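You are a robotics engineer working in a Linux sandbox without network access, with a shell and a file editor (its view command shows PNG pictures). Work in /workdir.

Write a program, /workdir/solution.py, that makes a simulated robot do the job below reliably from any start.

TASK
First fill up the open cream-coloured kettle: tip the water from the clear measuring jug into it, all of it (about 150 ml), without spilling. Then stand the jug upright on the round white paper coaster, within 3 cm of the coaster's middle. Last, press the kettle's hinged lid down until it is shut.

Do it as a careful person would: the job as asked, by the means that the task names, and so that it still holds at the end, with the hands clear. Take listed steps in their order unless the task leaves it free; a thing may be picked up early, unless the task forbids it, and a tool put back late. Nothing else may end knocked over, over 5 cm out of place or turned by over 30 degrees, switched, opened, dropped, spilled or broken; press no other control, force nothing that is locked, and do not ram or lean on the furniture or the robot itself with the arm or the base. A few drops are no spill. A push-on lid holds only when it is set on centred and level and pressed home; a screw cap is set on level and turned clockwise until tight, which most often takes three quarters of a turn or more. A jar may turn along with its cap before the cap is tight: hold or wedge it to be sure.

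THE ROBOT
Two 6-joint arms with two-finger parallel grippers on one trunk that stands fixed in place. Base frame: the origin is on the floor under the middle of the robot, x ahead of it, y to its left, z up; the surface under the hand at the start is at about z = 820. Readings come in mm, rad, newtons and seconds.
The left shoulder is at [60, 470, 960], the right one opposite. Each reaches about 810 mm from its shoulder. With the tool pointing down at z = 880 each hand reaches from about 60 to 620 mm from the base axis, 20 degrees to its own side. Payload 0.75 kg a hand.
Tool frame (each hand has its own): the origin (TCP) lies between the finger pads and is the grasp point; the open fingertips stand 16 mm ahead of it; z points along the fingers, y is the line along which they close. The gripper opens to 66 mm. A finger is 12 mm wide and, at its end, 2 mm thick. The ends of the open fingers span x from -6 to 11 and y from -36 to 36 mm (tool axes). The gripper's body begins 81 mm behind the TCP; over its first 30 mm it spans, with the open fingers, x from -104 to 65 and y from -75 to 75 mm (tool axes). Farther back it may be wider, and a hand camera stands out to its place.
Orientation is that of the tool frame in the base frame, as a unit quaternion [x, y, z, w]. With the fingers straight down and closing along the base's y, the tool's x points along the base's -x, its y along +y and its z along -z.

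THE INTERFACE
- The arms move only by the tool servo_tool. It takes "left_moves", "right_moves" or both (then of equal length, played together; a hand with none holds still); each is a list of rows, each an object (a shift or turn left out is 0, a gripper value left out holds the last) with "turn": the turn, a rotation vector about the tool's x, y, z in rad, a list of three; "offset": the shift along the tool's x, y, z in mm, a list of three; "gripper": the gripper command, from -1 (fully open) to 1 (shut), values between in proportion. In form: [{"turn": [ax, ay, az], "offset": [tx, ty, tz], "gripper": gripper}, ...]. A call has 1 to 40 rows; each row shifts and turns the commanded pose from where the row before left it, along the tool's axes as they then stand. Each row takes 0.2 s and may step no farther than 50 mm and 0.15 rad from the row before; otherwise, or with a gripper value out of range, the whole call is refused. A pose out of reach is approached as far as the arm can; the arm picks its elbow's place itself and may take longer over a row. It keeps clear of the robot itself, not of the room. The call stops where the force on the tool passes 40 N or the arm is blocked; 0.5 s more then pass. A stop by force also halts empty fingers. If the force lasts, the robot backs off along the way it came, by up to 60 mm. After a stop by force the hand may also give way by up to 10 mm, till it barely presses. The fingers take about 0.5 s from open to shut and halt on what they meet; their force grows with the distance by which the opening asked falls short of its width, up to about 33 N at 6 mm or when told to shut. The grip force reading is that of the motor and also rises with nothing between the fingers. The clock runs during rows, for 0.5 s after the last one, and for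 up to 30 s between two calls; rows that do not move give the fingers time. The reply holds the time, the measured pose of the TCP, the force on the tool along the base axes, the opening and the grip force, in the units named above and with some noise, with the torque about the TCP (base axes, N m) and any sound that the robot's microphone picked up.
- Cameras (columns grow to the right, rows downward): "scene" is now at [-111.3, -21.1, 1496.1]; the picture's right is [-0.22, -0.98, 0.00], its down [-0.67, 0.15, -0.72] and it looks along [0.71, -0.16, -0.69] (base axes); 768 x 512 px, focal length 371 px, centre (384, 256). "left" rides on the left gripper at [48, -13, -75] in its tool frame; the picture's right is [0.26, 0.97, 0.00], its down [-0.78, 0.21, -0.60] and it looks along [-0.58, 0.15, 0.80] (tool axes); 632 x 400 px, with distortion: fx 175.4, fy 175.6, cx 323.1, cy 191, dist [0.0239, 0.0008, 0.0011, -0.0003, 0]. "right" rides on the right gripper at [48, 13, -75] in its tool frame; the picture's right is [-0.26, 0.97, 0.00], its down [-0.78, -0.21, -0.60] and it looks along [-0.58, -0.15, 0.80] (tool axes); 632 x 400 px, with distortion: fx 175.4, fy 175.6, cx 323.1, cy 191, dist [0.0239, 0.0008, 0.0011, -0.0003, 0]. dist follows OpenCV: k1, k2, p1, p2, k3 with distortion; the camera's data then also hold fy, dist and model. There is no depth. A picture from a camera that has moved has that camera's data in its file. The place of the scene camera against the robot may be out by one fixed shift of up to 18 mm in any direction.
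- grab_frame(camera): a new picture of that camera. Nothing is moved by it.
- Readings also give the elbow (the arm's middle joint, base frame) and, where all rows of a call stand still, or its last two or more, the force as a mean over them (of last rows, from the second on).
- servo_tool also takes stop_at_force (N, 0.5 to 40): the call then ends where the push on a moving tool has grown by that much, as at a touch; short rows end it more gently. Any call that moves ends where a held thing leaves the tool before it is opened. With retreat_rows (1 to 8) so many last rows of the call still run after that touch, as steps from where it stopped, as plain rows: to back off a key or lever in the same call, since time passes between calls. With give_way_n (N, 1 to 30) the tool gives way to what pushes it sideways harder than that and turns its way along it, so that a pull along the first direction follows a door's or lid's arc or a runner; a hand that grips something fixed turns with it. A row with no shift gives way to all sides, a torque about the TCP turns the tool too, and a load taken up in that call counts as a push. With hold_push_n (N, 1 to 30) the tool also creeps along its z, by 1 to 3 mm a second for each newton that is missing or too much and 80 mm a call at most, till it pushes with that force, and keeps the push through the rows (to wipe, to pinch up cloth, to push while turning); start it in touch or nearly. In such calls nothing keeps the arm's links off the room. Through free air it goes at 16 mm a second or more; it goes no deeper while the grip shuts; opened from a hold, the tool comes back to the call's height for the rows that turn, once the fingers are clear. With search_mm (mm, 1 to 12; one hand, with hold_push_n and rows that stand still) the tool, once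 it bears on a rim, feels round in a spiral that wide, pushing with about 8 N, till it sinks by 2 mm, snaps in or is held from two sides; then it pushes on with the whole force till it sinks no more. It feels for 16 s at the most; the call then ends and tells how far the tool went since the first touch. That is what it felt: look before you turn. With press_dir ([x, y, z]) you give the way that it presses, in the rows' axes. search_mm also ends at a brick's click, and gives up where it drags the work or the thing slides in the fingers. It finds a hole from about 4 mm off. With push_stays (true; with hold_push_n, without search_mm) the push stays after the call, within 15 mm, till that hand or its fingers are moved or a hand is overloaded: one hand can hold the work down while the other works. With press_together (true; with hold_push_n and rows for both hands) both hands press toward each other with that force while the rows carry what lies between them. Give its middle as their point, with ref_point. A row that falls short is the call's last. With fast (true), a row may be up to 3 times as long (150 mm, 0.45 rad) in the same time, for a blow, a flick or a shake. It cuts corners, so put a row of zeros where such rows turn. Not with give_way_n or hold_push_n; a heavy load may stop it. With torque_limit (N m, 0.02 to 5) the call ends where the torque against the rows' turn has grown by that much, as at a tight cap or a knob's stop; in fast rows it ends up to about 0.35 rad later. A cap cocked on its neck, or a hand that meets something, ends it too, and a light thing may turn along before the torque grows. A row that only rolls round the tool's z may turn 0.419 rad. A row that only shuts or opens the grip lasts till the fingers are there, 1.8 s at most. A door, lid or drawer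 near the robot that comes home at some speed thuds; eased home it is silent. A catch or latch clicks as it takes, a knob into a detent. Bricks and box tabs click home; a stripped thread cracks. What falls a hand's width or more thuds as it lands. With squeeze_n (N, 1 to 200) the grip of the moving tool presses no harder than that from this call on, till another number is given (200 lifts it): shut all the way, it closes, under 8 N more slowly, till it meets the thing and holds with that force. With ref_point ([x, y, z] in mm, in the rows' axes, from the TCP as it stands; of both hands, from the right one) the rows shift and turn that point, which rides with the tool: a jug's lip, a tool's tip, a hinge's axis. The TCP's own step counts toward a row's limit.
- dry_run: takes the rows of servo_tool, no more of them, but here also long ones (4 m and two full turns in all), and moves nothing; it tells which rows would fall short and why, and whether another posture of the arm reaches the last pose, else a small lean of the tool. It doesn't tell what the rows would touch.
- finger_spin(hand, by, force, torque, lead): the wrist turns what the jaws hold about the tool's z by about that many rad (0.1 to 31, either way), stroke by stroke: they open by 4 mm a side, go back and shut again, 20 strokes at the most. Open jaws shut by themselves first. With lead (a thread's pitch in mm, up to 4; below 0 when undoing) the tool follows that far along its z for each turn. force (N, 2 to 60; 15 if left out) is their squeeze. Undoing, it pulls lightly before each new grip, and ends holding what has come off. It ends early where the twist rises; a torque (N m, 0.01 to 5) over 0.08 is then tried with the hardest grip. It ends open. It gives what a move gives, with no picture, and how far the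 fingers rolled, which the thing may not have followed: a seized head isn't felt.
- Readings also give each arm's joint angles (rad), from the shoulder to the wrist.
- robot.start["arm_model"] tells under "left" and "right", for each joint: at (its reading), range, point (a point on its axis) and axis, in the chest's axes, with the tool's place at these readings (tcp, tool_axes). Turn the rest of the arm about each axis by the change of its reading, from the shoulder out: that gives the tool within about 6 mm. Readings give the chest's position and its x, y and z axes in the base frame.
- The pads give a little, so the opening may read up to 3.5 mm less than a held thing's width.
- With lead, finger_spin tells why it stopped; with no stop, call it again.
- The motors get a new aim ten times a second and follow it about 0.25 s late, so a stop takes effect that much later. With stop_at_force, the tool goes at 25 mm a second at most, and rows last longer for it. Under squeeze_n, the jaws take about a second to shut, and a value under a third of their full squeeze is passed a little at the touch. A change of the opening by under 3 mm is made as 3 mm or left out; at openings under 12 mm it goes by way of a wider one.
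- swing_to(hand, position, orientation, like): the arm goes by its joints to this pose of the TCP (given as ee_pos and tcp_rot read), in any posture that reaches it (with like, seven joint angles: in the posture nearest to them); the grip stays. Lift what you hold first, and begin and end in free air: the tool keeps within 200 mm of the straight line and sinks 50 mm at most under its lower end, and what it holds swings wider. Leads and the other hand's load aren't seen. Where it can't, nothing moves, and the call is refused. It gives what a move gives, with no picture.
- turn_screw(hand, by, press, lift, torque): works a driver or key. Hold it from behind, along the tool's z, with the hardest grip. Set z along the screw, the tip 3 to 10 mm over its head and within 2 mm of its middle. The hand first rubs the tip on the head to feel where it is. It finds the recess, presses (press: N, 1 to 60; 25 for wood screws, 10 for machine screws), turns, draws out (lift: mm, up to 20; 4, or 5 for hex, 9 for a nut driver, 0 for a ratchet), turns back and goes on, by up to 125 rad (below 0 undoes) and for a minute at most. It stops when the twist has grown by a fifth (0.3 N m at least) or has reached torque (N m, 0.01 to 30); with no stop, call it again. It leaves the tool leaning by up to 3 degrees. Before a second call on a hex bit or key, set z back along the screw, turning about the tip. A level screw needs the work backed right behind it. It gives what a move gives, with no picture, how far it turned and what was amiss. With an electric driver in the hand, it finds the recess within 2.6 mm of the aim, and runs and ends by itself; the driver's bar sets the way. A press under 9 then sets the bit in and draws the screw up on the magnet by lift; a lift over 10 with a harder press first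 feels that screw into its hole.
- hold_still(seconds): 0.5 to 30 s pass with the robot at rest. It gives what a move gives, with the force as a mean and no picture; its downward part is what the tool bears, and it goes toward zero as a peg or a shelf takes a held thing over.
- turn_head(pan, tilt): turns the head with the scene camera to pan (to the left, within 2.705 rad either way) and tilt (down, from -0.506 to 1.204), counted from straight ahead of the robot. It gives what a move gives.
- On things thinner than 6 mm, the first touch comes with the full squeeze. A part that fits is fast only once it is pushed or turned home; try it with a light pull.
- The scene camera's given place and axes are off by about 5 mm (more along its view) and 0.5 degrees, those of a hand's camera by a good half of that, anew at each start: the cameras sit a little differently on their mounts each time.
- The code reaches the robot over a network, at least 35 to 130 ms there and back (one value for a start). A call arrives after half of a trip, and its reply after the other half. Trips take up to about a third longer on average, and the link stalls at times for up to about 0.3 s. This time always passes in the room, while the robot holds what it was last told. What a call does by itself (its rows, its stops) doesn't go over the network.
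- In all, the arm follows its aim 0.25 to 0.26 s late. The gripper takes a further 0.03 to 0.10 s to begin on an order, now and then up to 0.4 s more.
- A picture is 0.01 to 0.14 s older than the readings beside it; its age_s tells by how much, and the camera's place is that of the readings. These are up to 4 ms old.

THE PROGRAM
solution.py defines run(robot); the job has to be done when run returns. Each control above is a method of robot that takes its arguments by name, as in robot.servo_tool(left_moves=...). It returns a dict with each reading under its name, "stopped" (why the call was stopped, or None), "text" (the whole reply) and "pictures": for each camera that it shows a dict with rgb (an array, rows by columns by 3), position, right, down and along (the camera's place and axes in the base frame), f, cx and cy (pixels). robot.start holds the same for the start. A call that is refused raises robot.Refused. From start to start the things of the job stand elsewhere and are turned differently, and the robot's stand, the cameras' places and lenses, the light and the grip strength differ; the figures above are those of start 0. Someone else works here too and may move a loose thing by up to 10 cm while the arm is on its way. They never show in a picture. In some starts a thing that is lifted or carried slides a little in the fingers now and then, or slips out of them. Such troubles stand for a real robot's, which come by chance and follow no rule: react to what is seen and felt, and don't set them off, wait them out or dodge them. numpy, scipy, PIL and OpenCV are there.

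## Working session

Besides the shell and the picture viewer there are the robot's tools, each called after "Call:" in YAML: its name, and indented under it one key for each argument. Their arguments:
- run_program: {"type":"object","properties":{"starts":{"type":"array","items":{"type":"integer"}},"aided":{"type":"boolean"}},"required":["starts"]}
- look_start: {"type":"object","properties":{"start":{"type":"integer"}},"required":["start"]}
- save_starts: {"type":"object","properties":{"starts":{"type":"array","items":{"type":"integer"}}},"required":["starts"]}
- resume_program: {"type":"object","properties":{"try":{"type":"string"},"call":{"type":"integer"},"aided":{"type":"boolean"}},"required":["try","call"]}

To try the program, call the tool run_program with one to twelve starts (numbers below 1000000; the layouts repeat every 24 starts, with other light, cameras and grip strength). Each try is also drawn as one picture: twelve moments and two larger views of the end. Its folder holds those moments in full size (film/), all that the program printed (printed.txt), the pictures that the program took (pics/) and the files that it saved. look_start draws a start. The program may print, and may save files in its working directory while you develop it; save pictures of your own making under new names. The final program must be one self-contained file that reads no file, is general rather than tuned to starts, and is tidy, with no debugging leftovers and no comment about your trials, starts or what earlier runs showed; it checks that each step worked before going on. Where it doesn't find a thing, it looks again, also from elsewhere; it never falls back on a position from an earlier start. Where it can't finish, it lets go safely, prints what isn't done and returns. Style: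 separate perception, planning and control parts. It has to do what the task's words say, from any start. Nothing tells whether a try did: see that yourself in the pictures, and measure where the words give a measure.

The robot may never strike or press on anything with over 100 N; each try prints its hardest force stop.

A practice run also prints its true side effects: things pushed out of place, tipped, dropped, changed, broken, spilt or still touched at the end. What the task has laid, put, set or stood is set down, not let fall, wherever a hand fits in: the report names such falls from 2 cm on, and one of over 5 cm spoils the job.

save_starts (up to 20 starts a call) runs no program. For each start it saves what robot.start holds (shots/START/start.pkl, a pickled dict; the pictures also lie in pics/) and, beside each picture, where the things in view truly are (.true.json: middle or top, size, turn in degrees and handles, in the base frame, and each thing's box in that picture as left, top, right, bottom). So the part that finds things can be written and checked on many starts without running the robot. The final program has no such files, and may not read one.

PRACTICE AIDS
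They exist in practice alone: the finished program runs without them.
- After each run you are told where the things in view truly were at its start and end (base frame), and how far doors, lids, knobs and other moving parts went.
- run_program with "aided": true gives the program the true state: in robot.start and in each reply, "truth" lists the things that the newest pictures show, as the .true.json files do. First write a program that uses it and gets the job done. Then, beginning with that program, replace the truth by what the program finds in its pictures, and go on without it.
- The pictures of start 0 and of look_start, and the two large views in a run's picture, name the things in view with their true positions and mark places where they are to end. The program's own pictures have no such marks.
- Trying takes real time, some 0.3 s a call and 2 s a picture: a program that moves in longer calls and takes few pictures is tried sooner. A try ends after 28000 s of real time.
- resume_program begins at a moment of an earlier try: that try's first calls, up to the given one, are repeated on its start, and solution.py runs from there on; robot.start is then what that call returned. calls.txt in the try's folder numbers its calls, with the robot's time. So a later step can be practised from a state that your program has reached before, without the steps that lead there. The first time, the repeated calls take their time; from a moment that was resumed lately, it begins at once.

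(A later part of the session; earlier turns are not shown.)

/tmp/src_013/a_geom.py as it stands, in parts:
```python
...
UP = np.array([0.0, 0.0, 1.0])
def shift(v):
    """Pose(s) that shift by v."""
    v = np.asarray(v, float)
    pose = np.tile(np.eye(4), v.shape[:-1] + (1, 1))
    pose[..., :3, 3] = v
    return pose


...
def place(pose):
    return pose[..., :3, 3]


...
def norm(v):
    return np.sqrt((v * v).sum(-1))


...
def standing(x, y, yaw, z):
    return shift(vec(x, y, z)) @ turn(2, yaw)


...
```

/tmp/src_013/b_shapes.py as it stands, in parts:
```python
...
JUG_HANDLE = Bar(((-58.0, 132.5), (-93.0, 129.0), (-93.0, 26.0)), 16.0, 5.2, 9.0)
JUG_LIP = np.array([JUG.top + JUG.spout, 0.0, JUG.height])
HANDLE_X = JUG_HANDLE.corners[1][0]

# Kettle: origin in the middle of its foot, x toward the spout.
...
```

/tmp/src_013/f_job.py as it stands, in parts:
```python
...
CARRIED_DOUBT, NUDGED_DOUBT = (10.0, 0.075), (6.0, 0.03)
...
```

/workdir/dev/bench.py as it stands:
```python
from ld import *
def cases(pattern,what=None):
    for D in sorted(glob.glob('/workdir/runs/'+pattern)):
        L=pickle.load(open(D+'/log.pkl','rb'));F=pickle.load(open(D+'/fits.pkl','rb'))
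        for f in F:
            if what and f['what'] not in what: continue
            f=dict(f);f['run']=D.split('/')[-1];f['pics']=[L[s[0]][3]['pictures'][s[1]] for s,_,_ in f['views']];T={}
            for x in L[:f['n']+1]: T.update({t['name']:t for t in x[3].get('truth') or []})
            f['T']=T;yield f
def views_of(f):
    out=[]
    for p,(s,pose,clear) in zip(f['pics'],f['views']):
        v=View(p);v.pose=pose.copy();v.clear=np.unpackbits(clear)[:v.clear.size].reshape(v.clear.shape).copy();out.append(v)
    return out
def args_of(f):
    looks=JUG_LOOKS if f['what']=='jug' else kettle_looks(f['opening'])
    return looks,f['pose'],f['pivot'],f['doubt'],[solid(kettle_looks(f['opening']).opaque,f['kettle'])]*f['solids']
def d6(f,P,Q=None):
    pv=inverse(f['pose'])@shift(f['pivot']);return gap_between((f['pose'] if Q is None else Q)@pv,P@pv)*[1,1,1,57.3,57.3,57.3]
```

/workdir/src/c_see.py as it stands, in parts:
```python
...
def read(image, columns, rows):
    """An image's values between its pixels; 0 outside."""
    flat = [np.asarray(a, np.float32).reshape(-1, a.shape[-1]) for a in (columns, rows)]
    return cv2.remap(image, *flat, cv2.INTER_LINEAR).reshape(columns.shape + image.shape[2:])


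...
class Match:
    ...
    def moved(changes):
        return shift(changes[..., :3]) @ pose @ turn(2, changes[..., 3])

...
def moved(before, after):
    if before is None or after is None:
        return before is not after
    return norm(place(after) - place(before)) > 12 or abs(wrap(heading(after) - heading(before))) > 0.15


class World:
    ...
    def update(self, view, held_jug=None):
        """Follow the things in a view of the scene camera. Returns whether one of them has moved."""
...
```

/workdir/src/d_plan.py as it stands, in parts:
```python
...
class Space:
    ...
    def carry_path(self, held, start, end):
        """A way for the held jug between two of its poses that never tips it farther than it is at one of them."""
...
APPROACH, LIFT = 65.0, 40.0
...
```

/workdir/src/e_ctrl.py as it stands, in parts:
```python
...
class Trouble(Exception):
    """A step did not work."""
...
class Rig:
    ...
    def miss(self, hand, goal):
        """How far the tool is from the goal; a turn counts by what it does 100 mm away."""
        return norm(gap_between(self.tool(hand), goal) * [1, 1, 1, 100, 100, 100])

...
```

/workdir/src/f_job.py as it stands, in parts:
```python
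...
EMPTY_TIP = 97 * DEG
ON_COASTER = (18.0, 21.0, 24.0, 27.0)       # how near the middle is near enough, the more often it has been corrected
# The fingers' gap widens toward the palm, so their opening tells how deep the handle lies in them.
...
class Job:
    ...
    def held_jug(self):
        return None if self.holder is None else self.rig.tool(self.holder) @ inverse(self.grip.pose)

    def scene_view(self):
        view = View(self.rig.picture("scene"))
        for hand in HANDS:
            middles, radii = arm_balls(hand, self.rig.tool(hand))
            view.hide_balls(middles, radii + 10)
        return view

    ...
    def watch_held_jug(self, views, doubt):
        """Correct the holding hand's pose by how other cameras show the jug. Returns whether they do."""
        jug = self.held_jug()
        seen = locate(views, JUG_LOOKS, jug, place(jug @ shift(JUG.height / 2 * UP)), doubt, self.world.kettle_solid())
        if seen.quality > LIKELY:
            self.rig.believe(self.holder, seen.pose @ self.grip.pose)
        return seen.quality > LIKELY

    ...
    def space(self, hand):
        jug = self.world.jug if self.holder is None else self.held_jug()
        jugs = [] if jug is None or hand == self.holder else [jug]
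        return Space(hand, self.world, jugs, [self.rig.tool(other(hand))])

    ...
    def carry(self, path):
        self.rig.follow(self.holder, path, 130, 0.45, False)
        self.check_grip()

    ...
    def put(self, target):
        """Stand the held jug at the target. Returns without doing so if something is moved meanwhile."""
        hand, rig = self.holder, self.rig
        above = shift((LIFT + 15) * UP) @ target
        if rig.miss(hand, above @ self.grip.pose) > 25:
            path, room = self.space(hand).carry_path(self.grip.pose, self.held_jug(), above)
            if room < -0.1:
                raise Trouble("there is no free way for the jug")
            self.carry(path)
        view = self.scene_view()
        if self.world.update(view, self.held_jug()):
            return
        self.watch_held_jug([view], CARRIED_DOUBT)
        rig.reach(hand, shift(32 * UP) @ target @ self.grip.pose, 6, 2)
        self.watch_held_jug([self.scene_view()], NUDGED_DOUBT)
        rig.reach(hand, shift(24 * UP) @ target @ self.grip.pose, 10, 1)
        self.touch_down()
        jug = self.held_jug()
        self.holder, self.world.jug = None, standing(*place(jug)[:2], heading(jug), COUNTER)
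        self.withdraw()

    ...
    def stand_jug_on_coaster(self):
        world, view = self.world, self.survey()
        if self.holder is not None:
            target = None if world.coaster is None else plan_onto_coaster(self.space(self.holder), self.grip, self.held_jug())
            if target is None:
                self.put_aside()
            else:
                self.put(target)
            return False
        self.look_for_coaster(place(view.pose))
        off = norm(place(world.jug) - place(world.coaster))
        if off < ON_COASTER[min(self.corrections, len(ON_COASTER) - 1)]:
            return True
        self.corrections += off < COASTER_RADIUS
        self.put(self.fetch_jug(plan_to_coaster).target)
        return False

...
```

```bash
cd /workdir; ls runs/015_start19; cat runs/015_start19/printed.txt | head -50; cut -c1-170 runs/015_start19/trace.txt | head -220
```

```text
calls.txt
film
film.png
fits.pkl
log.pkl
pics
printed.txt
solution.py
trace.txt
Done: fill the kettle
Done: stand the jug on the coaster
Done: shut the lid
Done: see that the jug is still on the coaster
[0 t0.0] fill_kettle 
    1 world K [478.0, -97.0, -50.0] J [498.0, 215.0, 92.0] C None CHANGED TRUE [477.0, -101.0, -49.0] [492.0, 202.0, 90.0] None
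      lid_raised 0.46
[1 t0.0] fetch_jug 
[1 t0.0] reach_for_jug 
[1 t0.0] travel ('left', [387.0, 117.0, 943.0], [0.98, 0.04, -0.21])
      2 follow left err [2.6, 1.8, 3.0, -0.1, -0.6, 0.3] lag [-3.0, -2.0, -1.0] F [0.0, -3.0, 5.0] w 29.9
    3 world K [478.0, -97.0, -50.0] J [499.0, 215.0, 93.0] C None  TRUE [477.0, -101.0, -49.0] [492.0, 202.0, 90.0] None
      4 locate jug x1 q0.47 [-27.5, -32.5, -2.9, 0.1, 1.4, 1.0]
[4 t8.2] take left g[1]
[4 t8.2] steer_in 
      5 follow left err [-2.1, 0.1, -2.8, 0.7, -0.3, -0.4] lag [-0.0, -2.0, 2.0] F [-6.0, 11.0, 4.0] w 29.9
      6 locate jug x1 q0.56 [4.1, 2.8, -3.4, 0.3, -0.1, -0.4]
      7 follow left err [-1.0, 0.9, 0.4, -0.1, 0.8, 0.5] lag [1.0, -3.0, 1.0] F [-7.0, 10.0, 3.0] w 29.9
      8 locate jug x1 q0.59 [0.0, 3.1, -1.4, -0.1, -0.2, -0.6]
      9 follow left err [-0.2, -0.6, -1.0, 0.2, -0.1, -0.1] lag [1.0, -2.0, 2.0] F [-8.0, 11.0, 5.0] w 29.9
      10 locate jug x1 q0.46 [0.1, 0.9, -0.5, 1.3, 0.0, -1.2]
      11 play left z 916.8 lag [-1.0, -3.0, 2.0] F [-7.0, 12.0, 5.0] w 5.8
      12 locate jug x1 q0.58 [-2.0, -0.5, -0.0, -0.9, -0.5, -2.6]
        grip [-93.6, -10.9, 96.8] w 5.8
        TRUE jug-belief [-11.3, -12.8, 2.1, 1.1, 0.5, 1.7] z 0.5 tilt 0.0
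      13 follow left err [-0.1, 1.5, -4.9, -1.0, 0.4, 0.4] lag [-1.0, -4.0, 28.0] F [2.0, -3.0, -12.0] w 5.8
      14 locate jug x1 q0.61 [-7.1, -2.1, 4.5, -1.2, -0.3, 0.5]
        grip [-91.3, -18.0, 92.4] w 5.8
        TRUE jug-belief [-6.6, -9.6, -3.5, 1.4, -0.7, 3.8] z 31.2 tilt 2.0
[14 t20.6] put [338.0, 175.0, 105.0]
[14 t20.6] carry 
      15 follow left err [1.4, 3.2, -0.1, -0.8, -0.4, 0.2] lag [-1.0, -3.0, 7.0] F [-2.0, 15.0, -0.0] w 5.8
      16 locate jug x1 q0.60 [-0.3, -0.7, 0.1, 0.6, 1.3, 0.5]
        grip [-90.7, -18.5, 92.3] w 5.8
        TRUE jug-belief [-7.4, -6.6, -4.8, 0.3, 0.1, 3.5] z 50.6 tilt 1.0
    17 world K [478.0, -97.0, -50.0] J None C [660.0, 199.0, 0.0] CHANGED TRUE [477.0, -101.0, -49.0] [330.0, 170.0, 109.0] [654.0, 187.0]
[17 t24.4] fill_kettle 
    18 world K [478.0, -97.0, -50.0] J None C [662.0, 199.0, 0.0]  TRUE [477.0, -101.0, -49.0] [330.0, 170.0, 109.0] [654.0, 187.0]
[18 t24.4] put_aside 
[18 t24.4] put [498.0, 215.0, 90.0]
[18 t24.4] carry 
      19 follow left err [-0.3, 3.5, -4.9, -0.8, 0.5, 0.3] lag [0.0, -3.0, 8.0] F [-6.0, 13.0, 1.0] w 5.8
      20 locate jug x1 q0.62 [0.5, 0.6, -0.7, -0.7, -1.3, -0.3]
        grip [-91.3, -18.0, 92.9] w 5.8
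        TRUE jug-belief [-7.5, -10.3, -3.5, 0.6, 1.2, 4.1] z 43.3 tilt 1.0
    21 world K [478.0, -98.0, -50.0] J None C [662.0, 199.0, 0.0]  TRUE [477.0, -101.0, -49.0] [492.0, 207.0, 94.0] [654.0, 187.0]
      21 locate jug x1 q0.63 [1.0, 0.7, -1.0, -0.2, -1.0, 0.9]
        TRUE jug-belief [-9.9, -10.8, -2.5, 0.7, 2.2, 3.2] z 43.3 tilt 1.0
      22 follow left err [1.6, 1.7, 2.4, 0.3, -0.4, 0.4] lag [-1.0, -5.0, 6.0] F [-7.0, 11.0, 1.0] w 5.8
      23 locate jug x1 q0.64 [-0.2, -0.7, -0.6, 0.0, 0.0, 0.1]
        TRUE jug-belief [-9.2, -9.8, -1.2, 1.3, 1.5, 2.7] z 32.9 tilt 2.0
[23 t32.2] touch_down 
      24 follow left err [-0.2, -2.4, 0.1, 0.0, 0.4, -0.3] lag [-1.0, -3.0, 5.0] F [-3.0, 6.0, 2.0] w 5.8
      25 play left z 914.2 lag [-1.0, -3.0, 4.0] F [-4.0, 7.0, 4.0] w 5.8
      26 play left z 913.0 lag [-1.0, -1.0, -1.0] F [-6.0, 9.0, 7.0] w 5.5
      27 play left z 911.4 lag [-1.0, 0.0, -5.0] F [-7.0, 9.0, 10.0] w 5.5
[27 t37.7] withdraw 
      28 play left z 905.2 lag [-1.0, -0.0, 1.0] F [-4.0, 6.0, 5.0] w 29.6
      29 follow left err [2.1, -0.4, 0.2, -0.2, 0.1, 0.1] lag [-2.0, -1.0, 18.0] F [9.0, -12.0, -8.0] w 29.6
[29 t41.7] travel ('left', [301.0, 470.0, 1158.0], [-0.01, -0.0, -1.0])
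      30 follow left err [0.2, -0.0, 1.7, 0.5, -0.8, 0.0] lag [-3.0, 0.0, 1.0] F [8.0, -2.0, 5.0] w 65.5
[30 t48.9] fill_kettle 
    31 world K [478.0, -97.0, -50.0] J [497.0, 216.0, 93.0] C [663.0, 192.0, 0.0]  TRUE [477.0, -101.0, -49.0] [491.0, 204.0, 93.0] [654.0, 187.0]
      lid_raised 0.46
[31 t48.9] fetch_jug 
[31 t48.9] reach_for_jug 
[31 t48.9] travel ('left', [389.0, 117.0, 943.0], [0.98, 0.06, -0.21])
      32 follow left err [2.1, 3.3, 2.7, 0.0, -0.7, 0.4] lag [-2.0, -3.0, -1.0] F [0.0, 1.0, 5.0] w 29.6
    33 world K [478.0, -97.0, -50.0] J [497.0, 216.0, 95.0] C [664.0, 192.0, 0.0]  TRUE [477.0, -101.0, -49.0] [491.0, 204.0, 93.0] [654.0, 187.0]
      34 locate jug x1 q0.55 [-1.2, -5.8, 1.0, -3.3, 2.0, 1.8]
[34 t56.1] take left g[1]
[34 t56.1] steer_in 
      35 follow left err [-2.2, -0.7, -0.8, 0.3, 0.2, -0.3] lag [0.0, -3.0, 0.0] F [-6.0, 13.0, 3.0] w 29.6
      36 locate jug x1 q0.55 [-0.7, 0.4, 0.5, 0.7, -1.1, -0.4]
      37 follow left err [-0.4, -0.5, -2.2, 0.1, 0.3, 0.2] lag [1.0, -2.0, 2.0] F [-6.0, 12.0, 4.0] w 29.6
      38 locate jug x1 q0.61 [-0.5, 1.3, -2.1, 0.6, -0.4, -0.4]
      39 follow left err [-0.5, 1.1, 1.7, 0.0, 0.0, -0.0] lag [1.0, -3.0, 1.0] F [-8.0, 11.0, 4.0] w 29.6
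      40 locate jug x1 q0.53 [-3.3, 0.9, 2.1, 0.1, -0.6, -1.4]
      41 play left z 916.6 lag [-1.0, -3.0, 1.0] F [-6.0, 11.0, 6.0] w 6.7
      42 locate jug x1 q0.68 [-3.7, -3.3, 0.2, 1.6, -1.9, -2.7]
        grip [-89.7, -16.6, 96.2] w 6.7
        TRUE jug-belief [-11.3, -12.7, -1.7, -1.4, 1.9, 3.0] z 0.5 tilt 0.0
      43 follow left err [-0.8, 1.2, -5.6, -1.0, 0.3, 0.4] lag [-0.0, -5.0, 29.0] F [1.0, -1.0, -13.0] w 6.4
      44 locate jug x1 q0.65 [-1.3, 0.5, -0.4, -1.9, -1.0, 1.2]
        grip [-90.3, -17.9, 96.5] w 6.4
        TRUE jug-belief [-13.8, -13.4, -3.6, -1.9, 3.1, 3.6] z 28.0 tilt 3.0
[44 t68.5] put [377.0, 176.0, 105.0]
[44 t68.5] carry 
      45 follow left err [0.2, 2.5, -4.6, -0.5, -0.1, 0.3] lag [-0.0, -2.0, 7.0] F [-3.0, 16.0, -1.0] w 6.4
      46 locate jug x1 q0.63 [-0.4, -0.1, -0.7, -0.1, 0.6, 1.5]
        grip [-90.3, -18.3, 97.3] w 6.4
        TRUE jug-belief [-8.8, -7.9, -3.1, -1.8, 1.3, 2.8] z 46.2 tilt 3.0
    47 world K [478.0, -97.0, -50.0] J None C [663.0, 199.0, 0.0]  TRUE [477.0, -101.0, -49.0] [367.0, 172.0, 110.0] [654.0, 187.0]
      47 locate jug x1 q0.40 [-1.7, 7.8, -4.0, -2.4, -0.2, 0.6]
        TRUE jug-belief [-7.4, -12.7, 0.9, 0.5, 1.6, 2.1] z 46.2 tilt 3.0
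      48 follow left err [0.5, 3.0, -0.8, 0.4, -0.1, 0.8] lag [-1.0, -6.0, 7.0] F [-5.0, 15.0, 1.0] w 6.4
      49 locate jug x1 q0.37 [0.9, -0.5, -0.1, 0.0, 0.1, 0.2]
        TRUE jug-belief [-6.2, -11.8, 2.2, 1.5, -0.2, 2.1] z 33.9 tilt 2.0
[49 t74.7] touch_down 
      50 follow left err [0.4, -2.4, -0.0, 0.1, 0.4, -0.4] lag [-1.0, -3.0, 5.0] F [-3.0, 7.0, 2.0] w 6.4
      51 play left z 917.0 lag [-1.0, -3.0, 4.0] F [-2.0, 3.0, 2.0] w 6.4
      52 play left z 914.8 lag [-1.0, -2.0, 1.0] F [-3.0, 6.0, 5.0] w 6.4
      53 play left z 913.3 lag [-1.0, -1.0, -4.0] F [-3.0, 3.0, 7.0] w 6.4
[53 t80.0] withdraw 
      54 play left z 909.5 lag [-1.0, -1.0, -0.0] F [1.0, -2.0, 3.0] w 30.4
      55 follow left err [1.3, 0.1, -4.4, 0.4, 0.0, 0.0] lag [-2.0, -2.0, 21.0] F [1.0, 2.0, -7.0] w 30.4
[55 t84.0] travel ('left', [301.0, 470.0, 1158.0], [-0.01, -0.0, -1.0])
      56 follow left err [1.6, -2.0, 1.2, 0.2, -0.8, 0.0] lag [-4.0, 2.0, 2.0] F [10.0, -2.0, 7.0] w 66.1
[56 t89.8] fill_kettle 
    57 world K [478.0, -97.0, -50.0] J [374.0, 176.0, 107.0] C [661.0, 199.0, 0.0]  TRUE [477.0, -101.0, -49.0] [371.0, 164.0, 107.0] [654.0, 187.0]
      lid_raised 0.46
[57 t89.8] fetch_jug 
[57 t89.8] reach_for_jug 
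[57 t89.8] travel ('right', [292.0, 53.0, 943.0], [0.93, 0.29, -0.21])
      58 follow right err [2.2, -5.9, -0.6, -0.9, -0.7, -0.7] lag [-2.0, 6.0, 4.0] F [-2.0, -16.0, 4.0] w 29.9
    59 world K [478.0, -97.0, -50.0] J [373.0, 175.0, 108.0] C [659.0, 199.0, 0.0]  TRUE [477.0, -101.0, -49.0] [371.0, 164.0, 107.0] [654.0, 187.0]
      60 locate jug x1 q0.57 [-2.2, -10.4, -0.6, -1.1, -1.0, 1.8]
[60 t97.5] take right g[1]
[60 t97.5] steer_in 
      61 follow right err [-1.0, 3.3, 0.6, 0.4, -0.0, 0.5] lag [-1.0, 3.0, 3.0] F [-5.0, -16.0, 4.0] w 29.9
      62 locate jug x1 q0.68 [-0.2, 0.1, 4.8, 0.4, -0.4, 0.1]
      63 follow right err [-0.3, -0.2, -0.1, 0.3, 0.3, 0.1] lag [-1.0, 3.0, 3.0] F [-5.0, -16.0, 4.0] w 29.9
      64 locate jug x1 q0.61 [-0.5, 0.3, -0.0, 0.6, -0.0, -0.1]
      65 follow right err [0.4, 1.0, -1.3, -0.4, 0.2, -0.0] lag [-1.0, 2.0, 5.0] F [-7.0, -18.0, 5.0] w 29.9
      66 locate jug x1 q0.63 [0.6, 1.1, 1.4, 0.3, -1.3, -0.7]
      67 play right z 914.9 lag [-2.0, 1.0, 5.0] F [-6.0, -16.0, 4.0] w 5.2
      68 locate jug x1 q0.61 [0.3, 2.2, -1.4, -2.4, 0.6, -1.5]
        grip [-94.9, -7.2, 96.2] w 5.2
        TRUE jug-belief [-4.4, -10.2, 5.2, 2.6, -0.5, 0.6] z 0.5 tilt 0.0
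      69 follow right err [0.2, -0.7, -10.5, -1.5, 0.1, 0.2] lag [-2.0, 1.0, 41.0] F [3.0, 12.0, -12.0] w 5.2
      70 play right z 952.1 lag [-3.0, 1.0, 44.0] F [1.0, 4.0, -12.0] w 5.2
      70 follow right err [0.2, -0.8, -2.8, -0.9, -0.1, 0.3] lag [-3.0, 1.0, 44.0] F [1.0, 4.0, -12.0] w 5.2
      71 locate jug x1 q0.66 [-1.7, -1.2, -1.0, -1.0, 0.1, 0.1]
        grip [-94.4, -9.2, 97.3] w 5.2
        TRUE jug-belief [-5.3, -10.7, 4.2, 1.4, 0.2, 2.0] z 33.1 tilt 3.0
    72 world K [478.0, -98.0, -50.0] J None C [662.0, 199.0, 0.0]  TRUE [477.0, -101.0, -49.0] [368.0, 162.0, 109.0] [654.0, 187.0]
[72 t111.1] pour (150.0, [20.0, -5.0, 252.0], 26.0)
[72 t111.1] carry 
      73 follow right err [-2.6, -1.9, -3.2, -0.5, 0.1, 0.1] lag [2.0, 1.0, 5.0] F [-12.0, -4.0, -7.0] w 5.2
      74 locate jug x1 q0.73 [-1.1, -0.8, -0.1, 0.4, -0.4, -1.1]
        grip [-94.0, -10.4, 97.8] w 5.2
        TRUE lip [-1.0, -115.0, 241.0] believed [2.0, -103.0, 234.0] tip 41.0 42.0
    75 world K [478.0, -97.0, -50.0] J None C [660.0, 199.0, 0.0]  TRUE [477.0, -101.0, -49.0] [414.0, -273.0, 101.0] [654.0, 187.0]
[75 t119.8] post_observer 
[75 t119.8] travel ('left', [548.0, 93.0, 1041.0], [-0.26, -0.96, 0.15])
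      76 follow left err [0.3, 1.0, 1.9, 0.5, -0.7, -0.2] lag [-2.0, -0.0, 9.0] F [-2.0, 2.0, -0.0] w 66.1
    77 world K [478.0, -97.0, -50.0] J None C [656.0, 195.0, 0.0]  TRUE [477.0, -101.0, -49.0] [415.0, -273.0, 101.0] [654.0, 187.0]
      78 locate kettle x1 q0.57 [16.8, 14.2, 3.2, 2.9, 1.7, 3.2]
      78 locate jug x2 q0.56 [-5.6, -4.4, 10.2, -0.2, 1.9, 3.0]
        TRUE jug-belief [4.6, -2.3, -5.2, 1.7, -3.4, 1.1] z 181.8 tilt 41.0
      79 follow right err [-0.1, 0.5, -3.2, -0.2, 0.4, -0.3] lag [1.0, 1.0, 6.0] F [-11.0, -9.0, -8.0] w 5.2
      80 locate jug x1 q0.71 [-0.2, -0.5, 0.0, 0.1, -0.2, 0.1]
        grip [-93.7, -10.6, 98.1] w 5.2
        TRUE jug-belief [0.5, -2.2, -5.7, 1.0, -0.9, -1.0] z 208.0 tilt 44.0
    81 world K [478.0, -97.0, -50.0] J None C [657.0, 196.0, 0.0]  TRUE [477.0, -101.0, -49.0] [504.0, -218.0, 98.0] [654.0, 187.0]
      82 locate kettle x1 q0.56 [-0.2, -0.8, 1.3, 0.5, 0.2, 0.1]
      82 locate jug x2 q0.45 [1.8, 0.3, 2.7, -0.4, -0.1, -0.4]
        TRUE jug-belief [-0.0, -1.7, -7.9, 1.7, -1.4, 0.0] z 208.9 tilt 44.0
      83 follow right err [0.7, 0.9, -0.8, 0.2, 0.3, 0.3] lag [0.0, -0.0, 7.0] F [-10.0, -12.0, -8.0] w 5.2
      84 locate jug x1 q0.72 [-0.3, 0.2, -0.2, 0.0, -0.2, -0.3]
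        grip [-94.0, -10.9, 98.0] w 5.2
        TRUE jug-belief [2.3, -2.0, -8.6, 1.5, -2.1, 2.6] z 227.7 tilt 56.0
    85 world K [478.0, -97.0, -50.0] J None C [658.0, 197.0, 0.0]  TRUE [477.0, -101.0, -49.0] [502.0, -213.0, 99.0] [654.0, 187.0]
      86 locate kettle x1 q0.55 [-0.6, -0.4, -0.5, -0.0, -0.2, 0.0]
      86 locate jug x2 q0.50 [0.4, 0.2, -0.0, -0.4, -0.0, -0.5]
        TRUE jug-belief [-11.7, -3.7, -8.8, 1.1, 3.5, -6.8] z 227.7 tilt 56.0
      87 follow right err [0.2, 0.2, -0.4, 0.1, -0.2, -0.3] lag [0.0, -1.0, 7.0] F [-9.0, -12.0, -8.0] w 5.2
      88 locate jug x1 q0.69 [-0.6, -0.8, 0.2, 0.4, 0.1, -0.5]
        grip [-93.5, -11.6, 98.6] w 5.2
        TRUE jug-belief [-7.1, -2.0, -10.7, 1.5, 1.3, -3.1] z 254.9 tilt 66.0
    89 world K [478.0, -97.0, -50.0] J None C [657.0, 197.0, 0.0]  TRUE [477.0, -101.0, -49.0] [499.0, -205.0, 98.0] [654.0, 187.0]
      90 locate kettle x1 q0.57 [-0.3, 0.2, -0.3, -0.1, 0.1, 0.1]
      90 locate jug x2 q0.49 [-1.0, 2.0, -1.9, 0.3, 0.1, -0.3]
        TRUE jug-belief [-6.5, -4.1, -7.6, 1.3, 1.4, -3.4] z 255.8 tilt 66.0
      91 follow right err [-0.2, -0.1, 2.2, -0.0, -0.0, 0.2] lag [0.0, -1.0, 5.0] F [-8.0, -12.0, -7.0] w 5.2
      92 locate jug x1 q0.67 [-0.9, -0.9, 0.2, 0.0, -0.7, 1.9]
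        grip [-93.2, -12.7, 99.3] w 5.2
        TRUE jug-belief [-5.5, -2.5, -8.4, 1.1, 0.9, -2.0] z 288.3 tilt 77.0
    93 world K [478.0, -97.0, -50.0] J None C [658.0, 197.0, 0.0]  TRUE [477.0, -101.0, -49.0] [498.0, -196.0, 100.0] [654.0, 187.0]
      94 locate kettle x1 q0.56 [0.4, 0.7, -1.7, -0.4, 0.0, -0.1]
      94 locate jug x2 q0.61 [-1.4, 2.1, -2.7, 0.7, 0.1, -1.4]
        TRUE jug-belief [-2.8, -4.5, -4.8, 0.4, 0.9, -0.9] z 288.3 tilt 77.0
      95 follow right err [0.2, 0.5, -1.1, 0.3, 0.1, 0.1] lag [0.0, -1.0, 6.0] F [-9.0, -14.0, -7.0] w 5.2
      96 locate jug x1 q0.67 [-0.8, -1.1, -0.2, 0.3, -0.2, 0.8]
        grip [-93.4, -13.8, 100.2] w 5.2
        TRUE jug-belief [-3.9, -4.1, -5.7, 0.4, 0.9, -2.0] z 318.1 tilt 89.0
    97 world K [478.0, -97.0, -50.0] J None C [658.0, 197.0, 0.0]  TRUE [477.0, -101.0, -49.0] [491.0, -182.0, 128.0] [654.0, 187.0]
      98 locate kettle x1 q0.57 [0.2, 0.4, -0.9, -0.2, 0.1, 0.1]
      98 locate jug x2 q0.66 [-0.8, 1.1, -0.9, -0.3, 0.4, -1.4]
        TRUE jug-belief [-2.3, -5.0, -5.0, 0.8, 0.4, -1.3] z 318.1 tilt 89.0
      99 follow right err [0.5, -0.2, 1.6, -0.0, -0.3, 0.1] lag [-0.0, -1.0, 5.0] F [-9.0, -15.0, -8.0] w 5.2
    101 world K [478.0, -97.0, -50.0] J None C [658.0, 197.0, 0.0]  TRUE [477.0, -101.0, -49.0] [498.0, -182.0, -79.0] [654.0, 187.0]
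      102 locate kettle x1 q0.57 [0.1, 0.5, 0.0, -0.1, 0.1, 0.1]
      102 locate jug x2 q0.69 [-1.5, -4.8, -1.2, -0.7, 0.5, -0.8]
        TRUE jug-belief [-4.9, -0.6, -5.3, 1.7, -1.5, -4.3] z 352.9 tilt 102.0
      103 follow right err [-1.3, -0.5, 8.0, -0.1, -0.7, -0.2] lag [-6.0, -5.0, 15.0] F [12.0, 12.0, 1.0] w 4.9
[103 t163.2] travel ('left', [301.0, 470.0, 1158.0], [-0.01, -0.0, -1.0])
      104 follow left err [0.5, 0.3, 3.4, 0.2, -1.0, 0.2] lag [-4.0, -0.0, 1.0] F [11.0, 1.0, 8.0] w 66.1
Done: fill the kettle
[104 t170.0] stand_jug_on_coaster 
    105 world K [478.0, -97.0, -50.0] J None C [659.0, 199.0, 0.0]  TRUE [477.0, -101.0, -49.0] [502.0, -219.0, 102.0] [654.0, 187.0]
[105 t170.0] put_aside 
[105 t170.0] put [374.0, 176.0, 90.0]
[105 t170.0] carry 
      107 follow right err [2.3, -2.9, -4.9, -1.5, 0.0, 0.3] lag [-2.0, 3.0, 9.0] F [-5.0, -23.0, 1.0] w 4.9
      108 locate jug x1 q0.74 [-0.6, 0.3, -0.8, 0.3, 0.6, 0.0]
        grip [-93.7, -14.4, 101.0] w 4.9
        TRUE jug-belief [-1.5, -8.1, 6.0, 1.4, -0.6, 3.8] z 53.5 tilt 0.0
    109 world K [478.0, -97.0, -50.0] J None C [664.0, 199.0, 0.0]  TRUE [477.0, -101.0, -49.0] [372.0, 162.0, 94.0] [654.0, 187.0]
      109 locate jug x1 q0.59 [-2.2, 1.5, 8.8, 0.6, -0.9, -0.2]
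        TRUE jug-belief [-0.4, -10.3, -2.9, 0.8, 0.3, 4.0] z 53.5 tilt 0.0
      110 follow right err [-1.0, 0.9, 3.0, 0.5, 0.0, -0.2] lag [-1.0, 2.0, 6.0] F [-5.0, -12.0, 3.0] w 4.9
      111 locate jug x1 q0.59 [-1.1, -0.9, 0.5, 0.0, 0.0, 0.0]
        TRUE jug-belief [1.9, -10.7, -3.6, 0.5, -0.4, 4.0] z 32.7 tilt 1.0
      112 follow right err [-1.4, 0.7, -1.5, -0.2, -0.2, -0.1] lag [0.0, 1.0, 7.0] F [-6.0, -20.0, 4.0] w 4.9
[112 t186.0] touch_down 
      113 follow right err [0.8, 0.1, 0.8, 0.1, -0.2, -0.1] lag [-1.0, 1.0, 4.0] F [-3.0, -5.0, 3.0] w 4.9
      114 play right z 924.9 lag [-1.0, 1.0, 1.0] F [-5.0, -17.0, 6.0] w 4.9
      115 play right z 924.5 lag [-2.0, 1.0, -4.0] F [-6.0, -20.0, 8.0] w 5.2
[115 t189.8] withdraw 
      116 play right z 924.7 lag [-2.0, 1.0, -5.0] F [-2.0, -6.0, 1.0] w 29.9
      117 follow right err [2.1, 1.3, -2.6, 0.5, 0.3, 0.1] lag [-4.0, -0.0, 26.0] F [4.0, 23.0, -8.0] w 29.9
[117 t194.6] travel ('right', [300.0, -470.0, 1158.0], [-0.01, -0.0, -1.0])
      119 follow right err [-0.4, 1.1, 0.9, -0.2, -0.6, 0.1] lag [-0.0, -1.0, -0.0] F [-10.0, 2.0, -12.0] w 66.1
```

```bash
cd /workdir/dev; OMP_NUM_THREADS=1 python3 c2.py '015_*' 2>&1 | tail -40; cat trace.py aid.py
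```

```text
{'grey mug': [168.0, 97.0], 'grey handle': [223.0, 77.0], 'white mug': [321.0, -253.0], 'bottle': [430.0, -244.0], 'spray': [467.0, -363.0], 'cup': [460.0, 242.0], 'dryer1': [289.0, -600.0], 'dryer2': [240.0, -680.0], 'dryer3': [300.0, -700.0]}
015_start101 {'grey mug': (14, 59, 'withdraw', 'left')}
015_start102 {'grey mug': (30, 58, 'withdraw', 'left')}
015_start103 {}
015_start104 {}
015_start105 {'grey mug': (43, 62, 'withdraw', 'left')}
015_start106 {}
015_start12 {}
015_start14 {}
015_start18 {'grey mug': (34, 84, 'withdraw', 'left')}
015_start19 {}
015_start21 {'white mug': (44, 90, 'withdraw', 'left')}
015_start22 {}


# ---- development tracing (not part of the final program)
_run=run; _S={}
import builtins
def print(*a):
    if 'out' not in _S: _S['out']=open('trace.txt','w')
    builtins.print(*a,file=_S['out'],flush=True)
    if not str(a[0]).startswith((' ','[')): builtins.print(*a)
_vi=View.__init__
def _vinit(self,picture):
    _vi(self,picture)
    self.src=next(((i,c) for i in range(len(_S['spy'].log)-1,-1,-1) for c,p in (_S['spy'].log[i][3].get('pictures') or {}).items() if p is picture),None)
View.__init__=_vinit
def _pv(v): return (v.src,v.pose.copy(),np.packbits(v.clear))
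def _d6(v): return rr(np.asarray(v)*[1,1,1,57.3,57.3,57.3],1)
def _wrap(cls,name,before=None,after=None):
    f=getattr(cls,name)
    def g(self,*a,**k):
        if before: before(self,*a,**k)
        r=f(self,*a,**k)
        if after: after(self,r,*a,**k)
        return r
    setattr(cls,name,g)
def _n(): return len(_S['spy'].log)-1
def _pose(P): return None if P is None else rr(np.r_[place(P)[:2],heading(P)/DEG])
for _m in ('fetch_jug','fill_kettle','stand_jug_on_coaster','shut_lid','reach_for_jug','take','put','touch_down','steer_in','post_observer','press_lid','clear_hands','give_up','look_for_coaster','pour','put_aside','carry','travel','withdraw'):
    def _b(self,*a,_m=_m,**k):
        ex=''
        if _m!='travel': _S['spy'].tag=_m
        if _m=='take': ex=a[0]+' g%s'%[i for i,g in enumerate(HANDLE_GRIPS+RIM_GRIPS) if g is a[1]]
        if _m=='put': ex=_pose(a[0])
        if _m=='pour': ex=(rr(wrap(a[0].azimuth-heading(self.world.kettle))/DEG),rr(a[0].lip),rr(a[0].margin))
        if _m=='travel':
            if self.rig.miss(a[0],a[1])<25: return
            ex=(a[0],rr(place(a[1])),rr(a[1][:3,2],2))
        print(f'[{_n()} t{self.rig.state["clock"]}] {_m}',ex)
    if hasattr(Job,_m): _wrap(Job,_m,_b)
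def _af(self,r,hand,path,*a,**k):
    goal=np.reshape(path,(-1,4,4))[-1]
    print(f'      {_n()} follow {hand} err',_d6(gap_between(goal,self.tool(hand))),'lag',rr(self.lag(hand)[:3]),'F',rr(self.state[hand+'_contact_force']),'w',self.width(hand))
_wrap(Rig,'follow',None,_af)
def _ap(self,r,hand,aims,*a,**k):
    if len(aims)<=4 and _S['spy'].tag in('touch_down','press_lid','withdraw','steer_in','take'): print(f'      {_n()} play {hand} z {place(self.tool(hand))[2]:.1f} lag',rr(self.lag(hand)[:3]),'F',rr(self.state[hand+'_contact_force']),'w',self.width(hand))
_wrap(Rig,'play',None,_ap)
_locate=locate
def locate(views,looks,pose,pivot,doubt,solids=(),landmarks=()):
    _S['depth']=_S.get('depth',0)+1; f=_locate(views,looks,pose,pivot,doubt,solids,landmarks); _S['depth']-=1
    if _S['depth']: return f
    p=inverse(pose)@shift(pivot)
    w=_S['job'].world
    _S.setdefault('fits',[]).append(dict(n=_n(),tag=_S['spy'].tag,views=[_pv(v) for v in views],what='jug' if looks is JUG_LOOKS else 'kettle',pose=pose,pivot=pivot,doubt=doubt,solids=len(solids),kettle=w.kettle,opening=w.opening,found=f.pose,q=f.quality))
    print(f'      {_n()} locate {"jug" if looks is JUG_LOOKS else "kettle"} x{len(views)} q{f.quality:.2f}',_d6(gap_between(pose@p,f.pose@p)))
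    return f
_lr=lid_raised
def lid_raised(v,k):
    q=_lr(v,k); print('      lid_raised %.2f'%q); return q
def _truth(self,*a,**k):
    spy=_S['spy']; j=spy.truth('measuring jug')
    if j is None or self.holder is None: return
    Jb=self.held_jug(); Jt=true_jug(j,Jb); Kt=true_kettle(spy.truth('kettle')); K=self.world.kettle
    if spy.tag in('pour','carry','travel') and lean(Jb)>0.5:
        lb,lt=(apply(inverse(k)@J,JUG_LIP[None])[0] for k,J in((K,Jb),(Kt,Jt)))
        print('        TRUE lip',rr(lt),'believed',rr(lb),'tip',rr(lean(Jt)/DEG),rr(lean(Jb)/DEG))
    else: print('        TRUE jug-belief',_d6(gap_between(Jb,Jt)),'z',rr(place(Jt)[2]-820,1),'tilt',rr(lean(Jt)/DEG))
_wrap(Job,'watch_held_jug',None,_truth)
def _cg(self,r):
    print('        grip',_d6(untwist(self.grip.pose)*[1,1,1,0,0,0])[:3],'w',self.rig.width(self.holder)); _truth(self)
_wrap(Job,'check_grip',None,_cg)
def _up(self,r,*a,**k):
    spy=_S['spy']; out=''
    if spy.truth('kettle'):
        c=spy.truth('right coaster'); out=('TRUE',_pose(true_kettle(spy.truth('kettle'))),_pose(true_jug(spy.truth('measuring jug'))),c and rr(c['top'][:2]))
    print(f'    {_n()} world K',_pose(self.kettle),'J',_pose(self.jug),'C',_pose(self.coaster),'CHANGED' if r else '',*out)
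def _bu(self,view,held_jug=None,*a,**k):
    _S.setdefault('fits',[]).append(dict(n=_n(),tag=_S['spy'].tag,what='world',views=[_pv(view)],held=held_jug,state=dict(self.__dict__)))
_wrap(World,'update',_bu,_up)
_wrap(Job,'__init__',lambda self,*a:_S.update(job=self))
def run(robot):
    _S['spy']=spy=Spy(robot)
    try: _run(spy)
    finally:
        spy.save(); pickle.dump(_S.get('fits'),open('fits.pkl','wb'))
import pickle
class Spy:
    """Records every call, for offline work."""
    def __init__(s,robot):
        s.r=robot; s.start=robot.start; s.Refused=robot.Refused; s.log=[('start','',{},robot.start)]; s.tag=''
    def __getattr__(s,n):
        def f(**k):
            d=getattr(s.r,n)(**k); s.log.append((n,s.tag,k,d))
            if 'clock' in d:
                extra=[l for l in d['text'].split('\n') if not l.startswith(('left_','right_','chest','head','clock','left joints','right joints'))]
                if extra or d['stopped']: print('     NOTE',len(s.log)-1,d['stopped'],extra)
            return d
        return f
    def truth(s,name,fresh=False):
        for n,t,k,d in s.log[::-1]:
            for x in (d.get('truth') or []):
                if x['name']==name: return x
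            if fresh and d.get('truth'): return None
    def save(s): pickle.dump(s.log,open('log.pkl','wb'))
def true_kettle(k): return standing(*k['centre'][:2],k['yaw']*DEG+np.pi,820)@shift([31.5,0,0])
def true_jug(j,guess=None):
    c,h=np.array(j['centre']),np.array(j['handles'][0])
    if guess is None: return standing(c[0],c[1],j['yaw']*DEG+np.pi,c[2]-72.5)@shift([11.5,0,0])
    from scipy.optimize import least_squares
    def P(v): return nudged(guess,np.r_[0,0,0,v])
    def f(v):
        R=P(v)[:3,:3]
        yaw=np.arctan2(-R[1,0],-R[0,0])
        return np.r_[R@[-80,0,7.5]-(h-c),(np.arccos(R[2,2])/DEG-j['tilt'])*1.5,wrap(yaw-j['yaw']*DEG)/DEG*np.hypot(R[0,0],R[1,0])*1.5,v*3]
    J=P(least_squares(f,np.zeros(3)).x); J[:3,3]=c-J[:3,:3]@[-11.5,0,72.5]; return J
def rr(v,n=0): return np.round(np.asarray(v,float),n).tolist()
```

```bash
cd /workdir; for d in runs/015_* runs/013_*; do echo -n "$d  "; grep world $d/trace.txt | tail -1 | cut -c1-200; done; cat dev/c2.py | head -60
```

```text
runs/015_start101      75 world K [368.0, -133.0, 116.0] J [600.0, 176.0, 13.0] C [589.0, 176.0, 0.0]  TRUE [376.0, -133.0, 116.0] [600.0, 170.0, 12.0] [596.0, 175.0]
runs/015_start102      107 world K [360.0, -45.0, 134.0] J [618.0, 337.0, 10.0] C [605.0, 337.0, 0.0]  TRUE [352.0, -56.0, 133.0] [600.0, 318.0, 11.0] [594.0, 316.0]
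runs/015_start103      102 world K [483.0, -181.0, -177.0] J [571.0, 186.0, 70.0] C [568.0, 183.0, 0.0]  TRUE [485.0, -172.0, -177.0] [570.0, 194.0, 69.0] [573.0, 194.0]
runs/015_start104      113 world K [458.0, -92.0, 74.0] J [545.0, 164.0, -85.0] C [546.0, 169.0, 0.0]  TRUE [455.0, -93.0, 75.0] [538.0, 165.0, -86.0] [542.0, 169.0]
runs/015_start105      76 world K [325.0, -84.0, 130.0] J [581.0, 266.0, 20.0] C [573.0, 267.0, 0.0]  TRUE [322.0, -94.0, 130.0] [567.0, 253.0, 19.0] [566.0, 258.0]
runs/015_start106      106 world K [473.0, -146.0, 180.0] J [560.0, 177.0, 90.0] C [571.0, 179.0, 0.0]  TRUE [462.0, -148.0, 180.0] [548.0, 171.0, 88.0] [562.0, 176.0]
runs/015_start12      139 world K [539.0, -221.0, 132.0] J [748.0, 207.0, -77.0] C [749.0, 207.0, 0.0]  TRUE [522.0, -213.0, 131.0] [732.0, 217.0, -76.0] [735.0, 217.0]
runs/015_start14      103 world K [356.0, -139.0, 65.0] J [660.0, 212.0, -73.0] C [653.0, 216.0, 0.0]  TRUE [368.0, -132.0, 65.0] [669.0, 218.0, -73.0] [664.0, 221.0]
runs/015_start18      100 world K [357.0, -76.0, 119.0] J [592.0, 174.0, -0.0] C [584.0, 175.0, 0.0]  TRUE [343.0, -87.0, 119.0] [574.0, 163.0, 1.0] [570.0, 162.0]
runs/015_start19      162 world K [478.0, -97.0, -49.0] J [662.0, 208.0, 93.0] C [660.0, 199.0, 0.0]  TRUE [477.0, -101.0, -49.0] [651.0, 196.0, 91.0] [654.0, 187.0]
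runs/015_start21      107 world K [403.0, -192.0, -135.0] J [626.0, 290.0, 93.0] C [632.0, 284.0, 0.0]  TRUE [397.0, -193.0, -135.0] [618.0, 284.0, 90.0] [625.0, 280.0]
runs/015_start22      82 world K [399.0, -160.0, -106.0] J [498.0, 202.0, 113.0] C [490.0, 196.0, 0.0]  TRUE [395.0, -147.0, -105.0] [493.0, 211.0, 112.0] [482.0, 206.0]
runs/013_start15      75 world K [358.0, -103.0, 121.0] J [615.0, 353.0, 8.0] C [602.0, 351.0, 0.0]  TRUE [358.0, -101.0, 120.0] [602.0, 346.0, 9.0] [595.0, 344.0]
runs/013_start16      103 world K [422.0, -125.0, -82.0] J [629.0, 263.0, 42.0] C [624.0, 258.0, 0.0]  TRUE [420.0, -108.0, -83.0] [623.0, 275.0, 40.0] [624.0, 272.0]
runs/013_start17      74 world K [371.0, -50.0, 124.0] J [505.0, 175.0, -2.0] C [495.0, 174.0, 0.0]  TRUE [376.0, -51.0, 124.0] [504.0, 175.0, -0.0] [495.0, 175.0]
runs/013_start18      102 world K [347.0, -76.0, 119.0] J [581.0, 175.0, -2.0] C [574.0, 175.0, 0.0]  TRUE [343.0, -87.0, 119.0] [574.0, 164.0, -0.0] [570.0, 162.0]
runs/013_start19      178 world K [472.0, -112.0, -49.0] J [663.0, 193.0, 95.0] C [653.0, 184.0, 0.0]  TRUE [477.0, -101.0, -49.0] [658.0, 197.0, 93.0] [654.0, 187.0]
runs/013_start20      77 world K [354.0, -116.0, 166.0] J [601.0, 332.0, 47.0] C [597.0, 334.0, 0.0]  TRUE [356.0, -115.0, 165.0] [604.0, 329.0, 45.0] [605.0, 334.0]
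runs/013_start21      106 world K [392.0, -189.0, -135.0] J [614.0, 302.0, 94.0] C [620.0, 287.0, 0.0]  TRUE [397.0, -193.0, -135.0] [618.0, 293.0, 91.0] [625.0, 281.0]
runs/013_start22      108 world K [396.0, -149.0, -107.0] J [329.0, 130.0, 108.0] C [483.0, 208.0, 0.0]  TRUE [396.0, -145.0, -108.0] [330.0, 130.0, 108.0] [482.0, 206.0]
runs/013_start23      109 world K [394.0, -161.0, -71.0] J [541.0, 154.0, 89.0] C [543.0, 151.0, 0.0]  TRUE [400.0, -158.0, -71.0] [545.0, 151.0, 87.0] [547.0, 152.0]
runs/013_start6      110 world K [346.0, -70.0, 133.0] J [617.0, 317.0, 10.0] C [599.0, 311.0, 0.0]  TRUE [352.0, -56.0, 133.0] [601.0, 322.0, 11.0] [595.0, 317.0]
from bench import *
p=pickle.load(open('/workdir/shots/3/start.pkl','rb'))['pictures']['scene'];v=View(p)
def foot(c,r):
    d=v.pose[:3,:3]@[(c-384)/371,(r-256)/371,1];return (place(v.pose)+d*(820-place(v.pose)[2])/d[2]-[347,398,0])[:2]
CL={'grey mug':((183-15,92+5),42,95),'grey handle':((183+40,92-15),15,85),'white mug':(foot(402,190),45,95),'bottle':(foot(406,166),34,220),'spray':(foot(448,164),42,240),'cup':(foot(257,140),35,190),'dryer1':((289,-600),40,75),'dryer2':((240,-680),40,75),'dryer3':((300,-700),40,75)}
if len(sys.argv)<3: print({k:rr(v[0]) for k,v in CL.items()})
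OFF=[(447,348),(447,298),(347,398),(347,398),(447,348),(397,298),(397,398),(397,298),(397,348),(347,398),(447,348),(347,298),(497,348),(497,448),(397,348),(397,448),(347,398),(347,398),(397,348),(447,398),(347,398),(397,348),(347,398),(397,348)]
for D in sorted(glob.glob('/workdir/runs/'+sys.argv[1])):
    L=pickle.load(open(D+'/log.pkl','rb'));o=np.array(OFF[int(D.split('start')[1])%24]);best={}
    st=L[0][3]
    for i,(n,t,k,d) in enumerate(L):
        if n=='servo_tool':
            for h in HANDS:
                if h+'_moves' in k:
                    P=tool_of(st,h);Ps=[]
                    for r in k[h+'_moves']: P=P@twist(r['offset']+r['turn']);Ps.append(P)
                    Ps=np.array(Ps);g=gap_between(Ps[-1],tool_of(d,h));Ps=nudged(Ps,np.linspace(0,1,len(Ps))[:,None]*g)
                    b,r=arm_balls(h,Ps)
                    for name,(c,R,H) in CL.items():
                        gap=(from_prism(norm(b[...,:2]-o-c)-R,b[...,2]-820-H)-r).min()
                        if gap<best.get(name,(1e9,))[0]: best[name]=(round(gap),i,t,h)
        if 'left_ee_pos' in d: st=d
    print(D.split('/')[-1],{k:v for k,v in best.items() if v[0]<45})
```

```bash
cd /workdir; cp -r src src_v015; python3 - <<'E'
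import re
p='src/f_job.py'; s=open(p).read()
old=s[s.index('        """Stand the held jug at the target.'):s.index('        self.watch_held_jug([view], CARRIED_DOUBT)')]
new='''        """Stand the held jug at the target, unless the kettle, or a coaster near the target, is moved meanwhile."""
        hand, rig, world = self.holder, self.rig, self.world
        above = shift((LIFT + 15) * UP) @ target
        if rig.miss(hand, above @ self.grip.pose) > 25:
            path, room = self.space(hand).carry_path(self.grip.pose, self.held_jug(), above)
            if room < -0.1:
                raise Trouble("there is no free way for the jug")
            self.carry(path)
        view, kettle, coaster = self.scene_view(), world.kettle, world.coaster
        world.update(view, self.held_jug())
        coaster_matters = any(norm(place(pose) - place(target)) < 110 for pose in (coaster, world.coaster) if pose is not None)
        if moved(kettle, world.kettle) or (coaster_matters and moved(coaster, world.coaster)):
            return
'''
s=s.replace(old,new)
s=s.replace("self.holder, self.world.jug = None, standing(","self.holder, world.jug = None, standing(")
s=s.replace("off = norm(place(world.jug) - place(world.coaster))","off = norm(place(world.jug @ JUG_MIDDLE) - place(world.coaster))")
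s=s.replace("ON_COASTER = (18.0, 21.0, 24.0, 27.0) ","ON_COASTER = (17.0, 20.0, 23.0, 26.0) ")
open(p,'w').write(s)
p='src/b_shapes.py'; s=open(p).read()
s=s.replace("HANDLE_X = JUG_HANDLE.corners[1][0]\n","JUG_MIDDLE = shift([-5.0, 0.0, 0.0])       # with its handle\nHANDLE_X = JUG_HANDLE.corners[1][0]\n")
open(p,'w').write(s)
E
./build.sh dev; diff -r src src_v015
```

```text
diff -r src/b_shapes.py src_v015/b_shapes.py
18d17
< JUG_MIDDLE = shift([-5.0, 0.0, 0.0])       # with its handle
diff -r src/f_job.py src_v015/f_job.py
10c10
< ON_COASTER = (17.0, 20.0, 23.0, 26.0)       # how near the middle is near enough, the more often it has been corrected
---
> ON_COASTER = (18.0, 21.0, 24.0, 27.0)       # how near the middle is near enough, the more often it has been corrected
260,261c260,261
<         """Stand the held jug at the target, unless the kettle, or a coaster near the target, is moved meanwhile."""
<         hand, rig, world = self.holder, self.rig, self.world
---
>         """Stand the held jug at the target. Returns without doing so if something is moved meanwhile."""
>         hand, rig = self.holder, self.rig
268,271c268,269
<         view, kettle, coaster = self.scene_view(), world.kettle, world.coaster
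<         world.update(view, self.held_jug())
<         coaster_matters = any(norm(place(pose) - place(target)) < 110 for pose in (coaster, world.coaster) if pose is not None)
<         if moved(kettle, world.kettle) or (coaster_matters and moved(coaster, world.coaster)):
---
>         view = self.scene_view()
>         if self.world.update(view, self.held_jug()):
279c277
<         self.holder, world.jug = None, standing(*place(jug)[:2], heading(jug), COUNTER)
---
>         self.holder, self.world.jug = None, standing(*place(jug)[:2], heading(jug), COUNTER)
356c354
<         off = norm(place(world.jug @ JUG_MIDDLE) - place(world.coaster))
---
>         off = norm(place(world.jug) - place(world.coaster))
```

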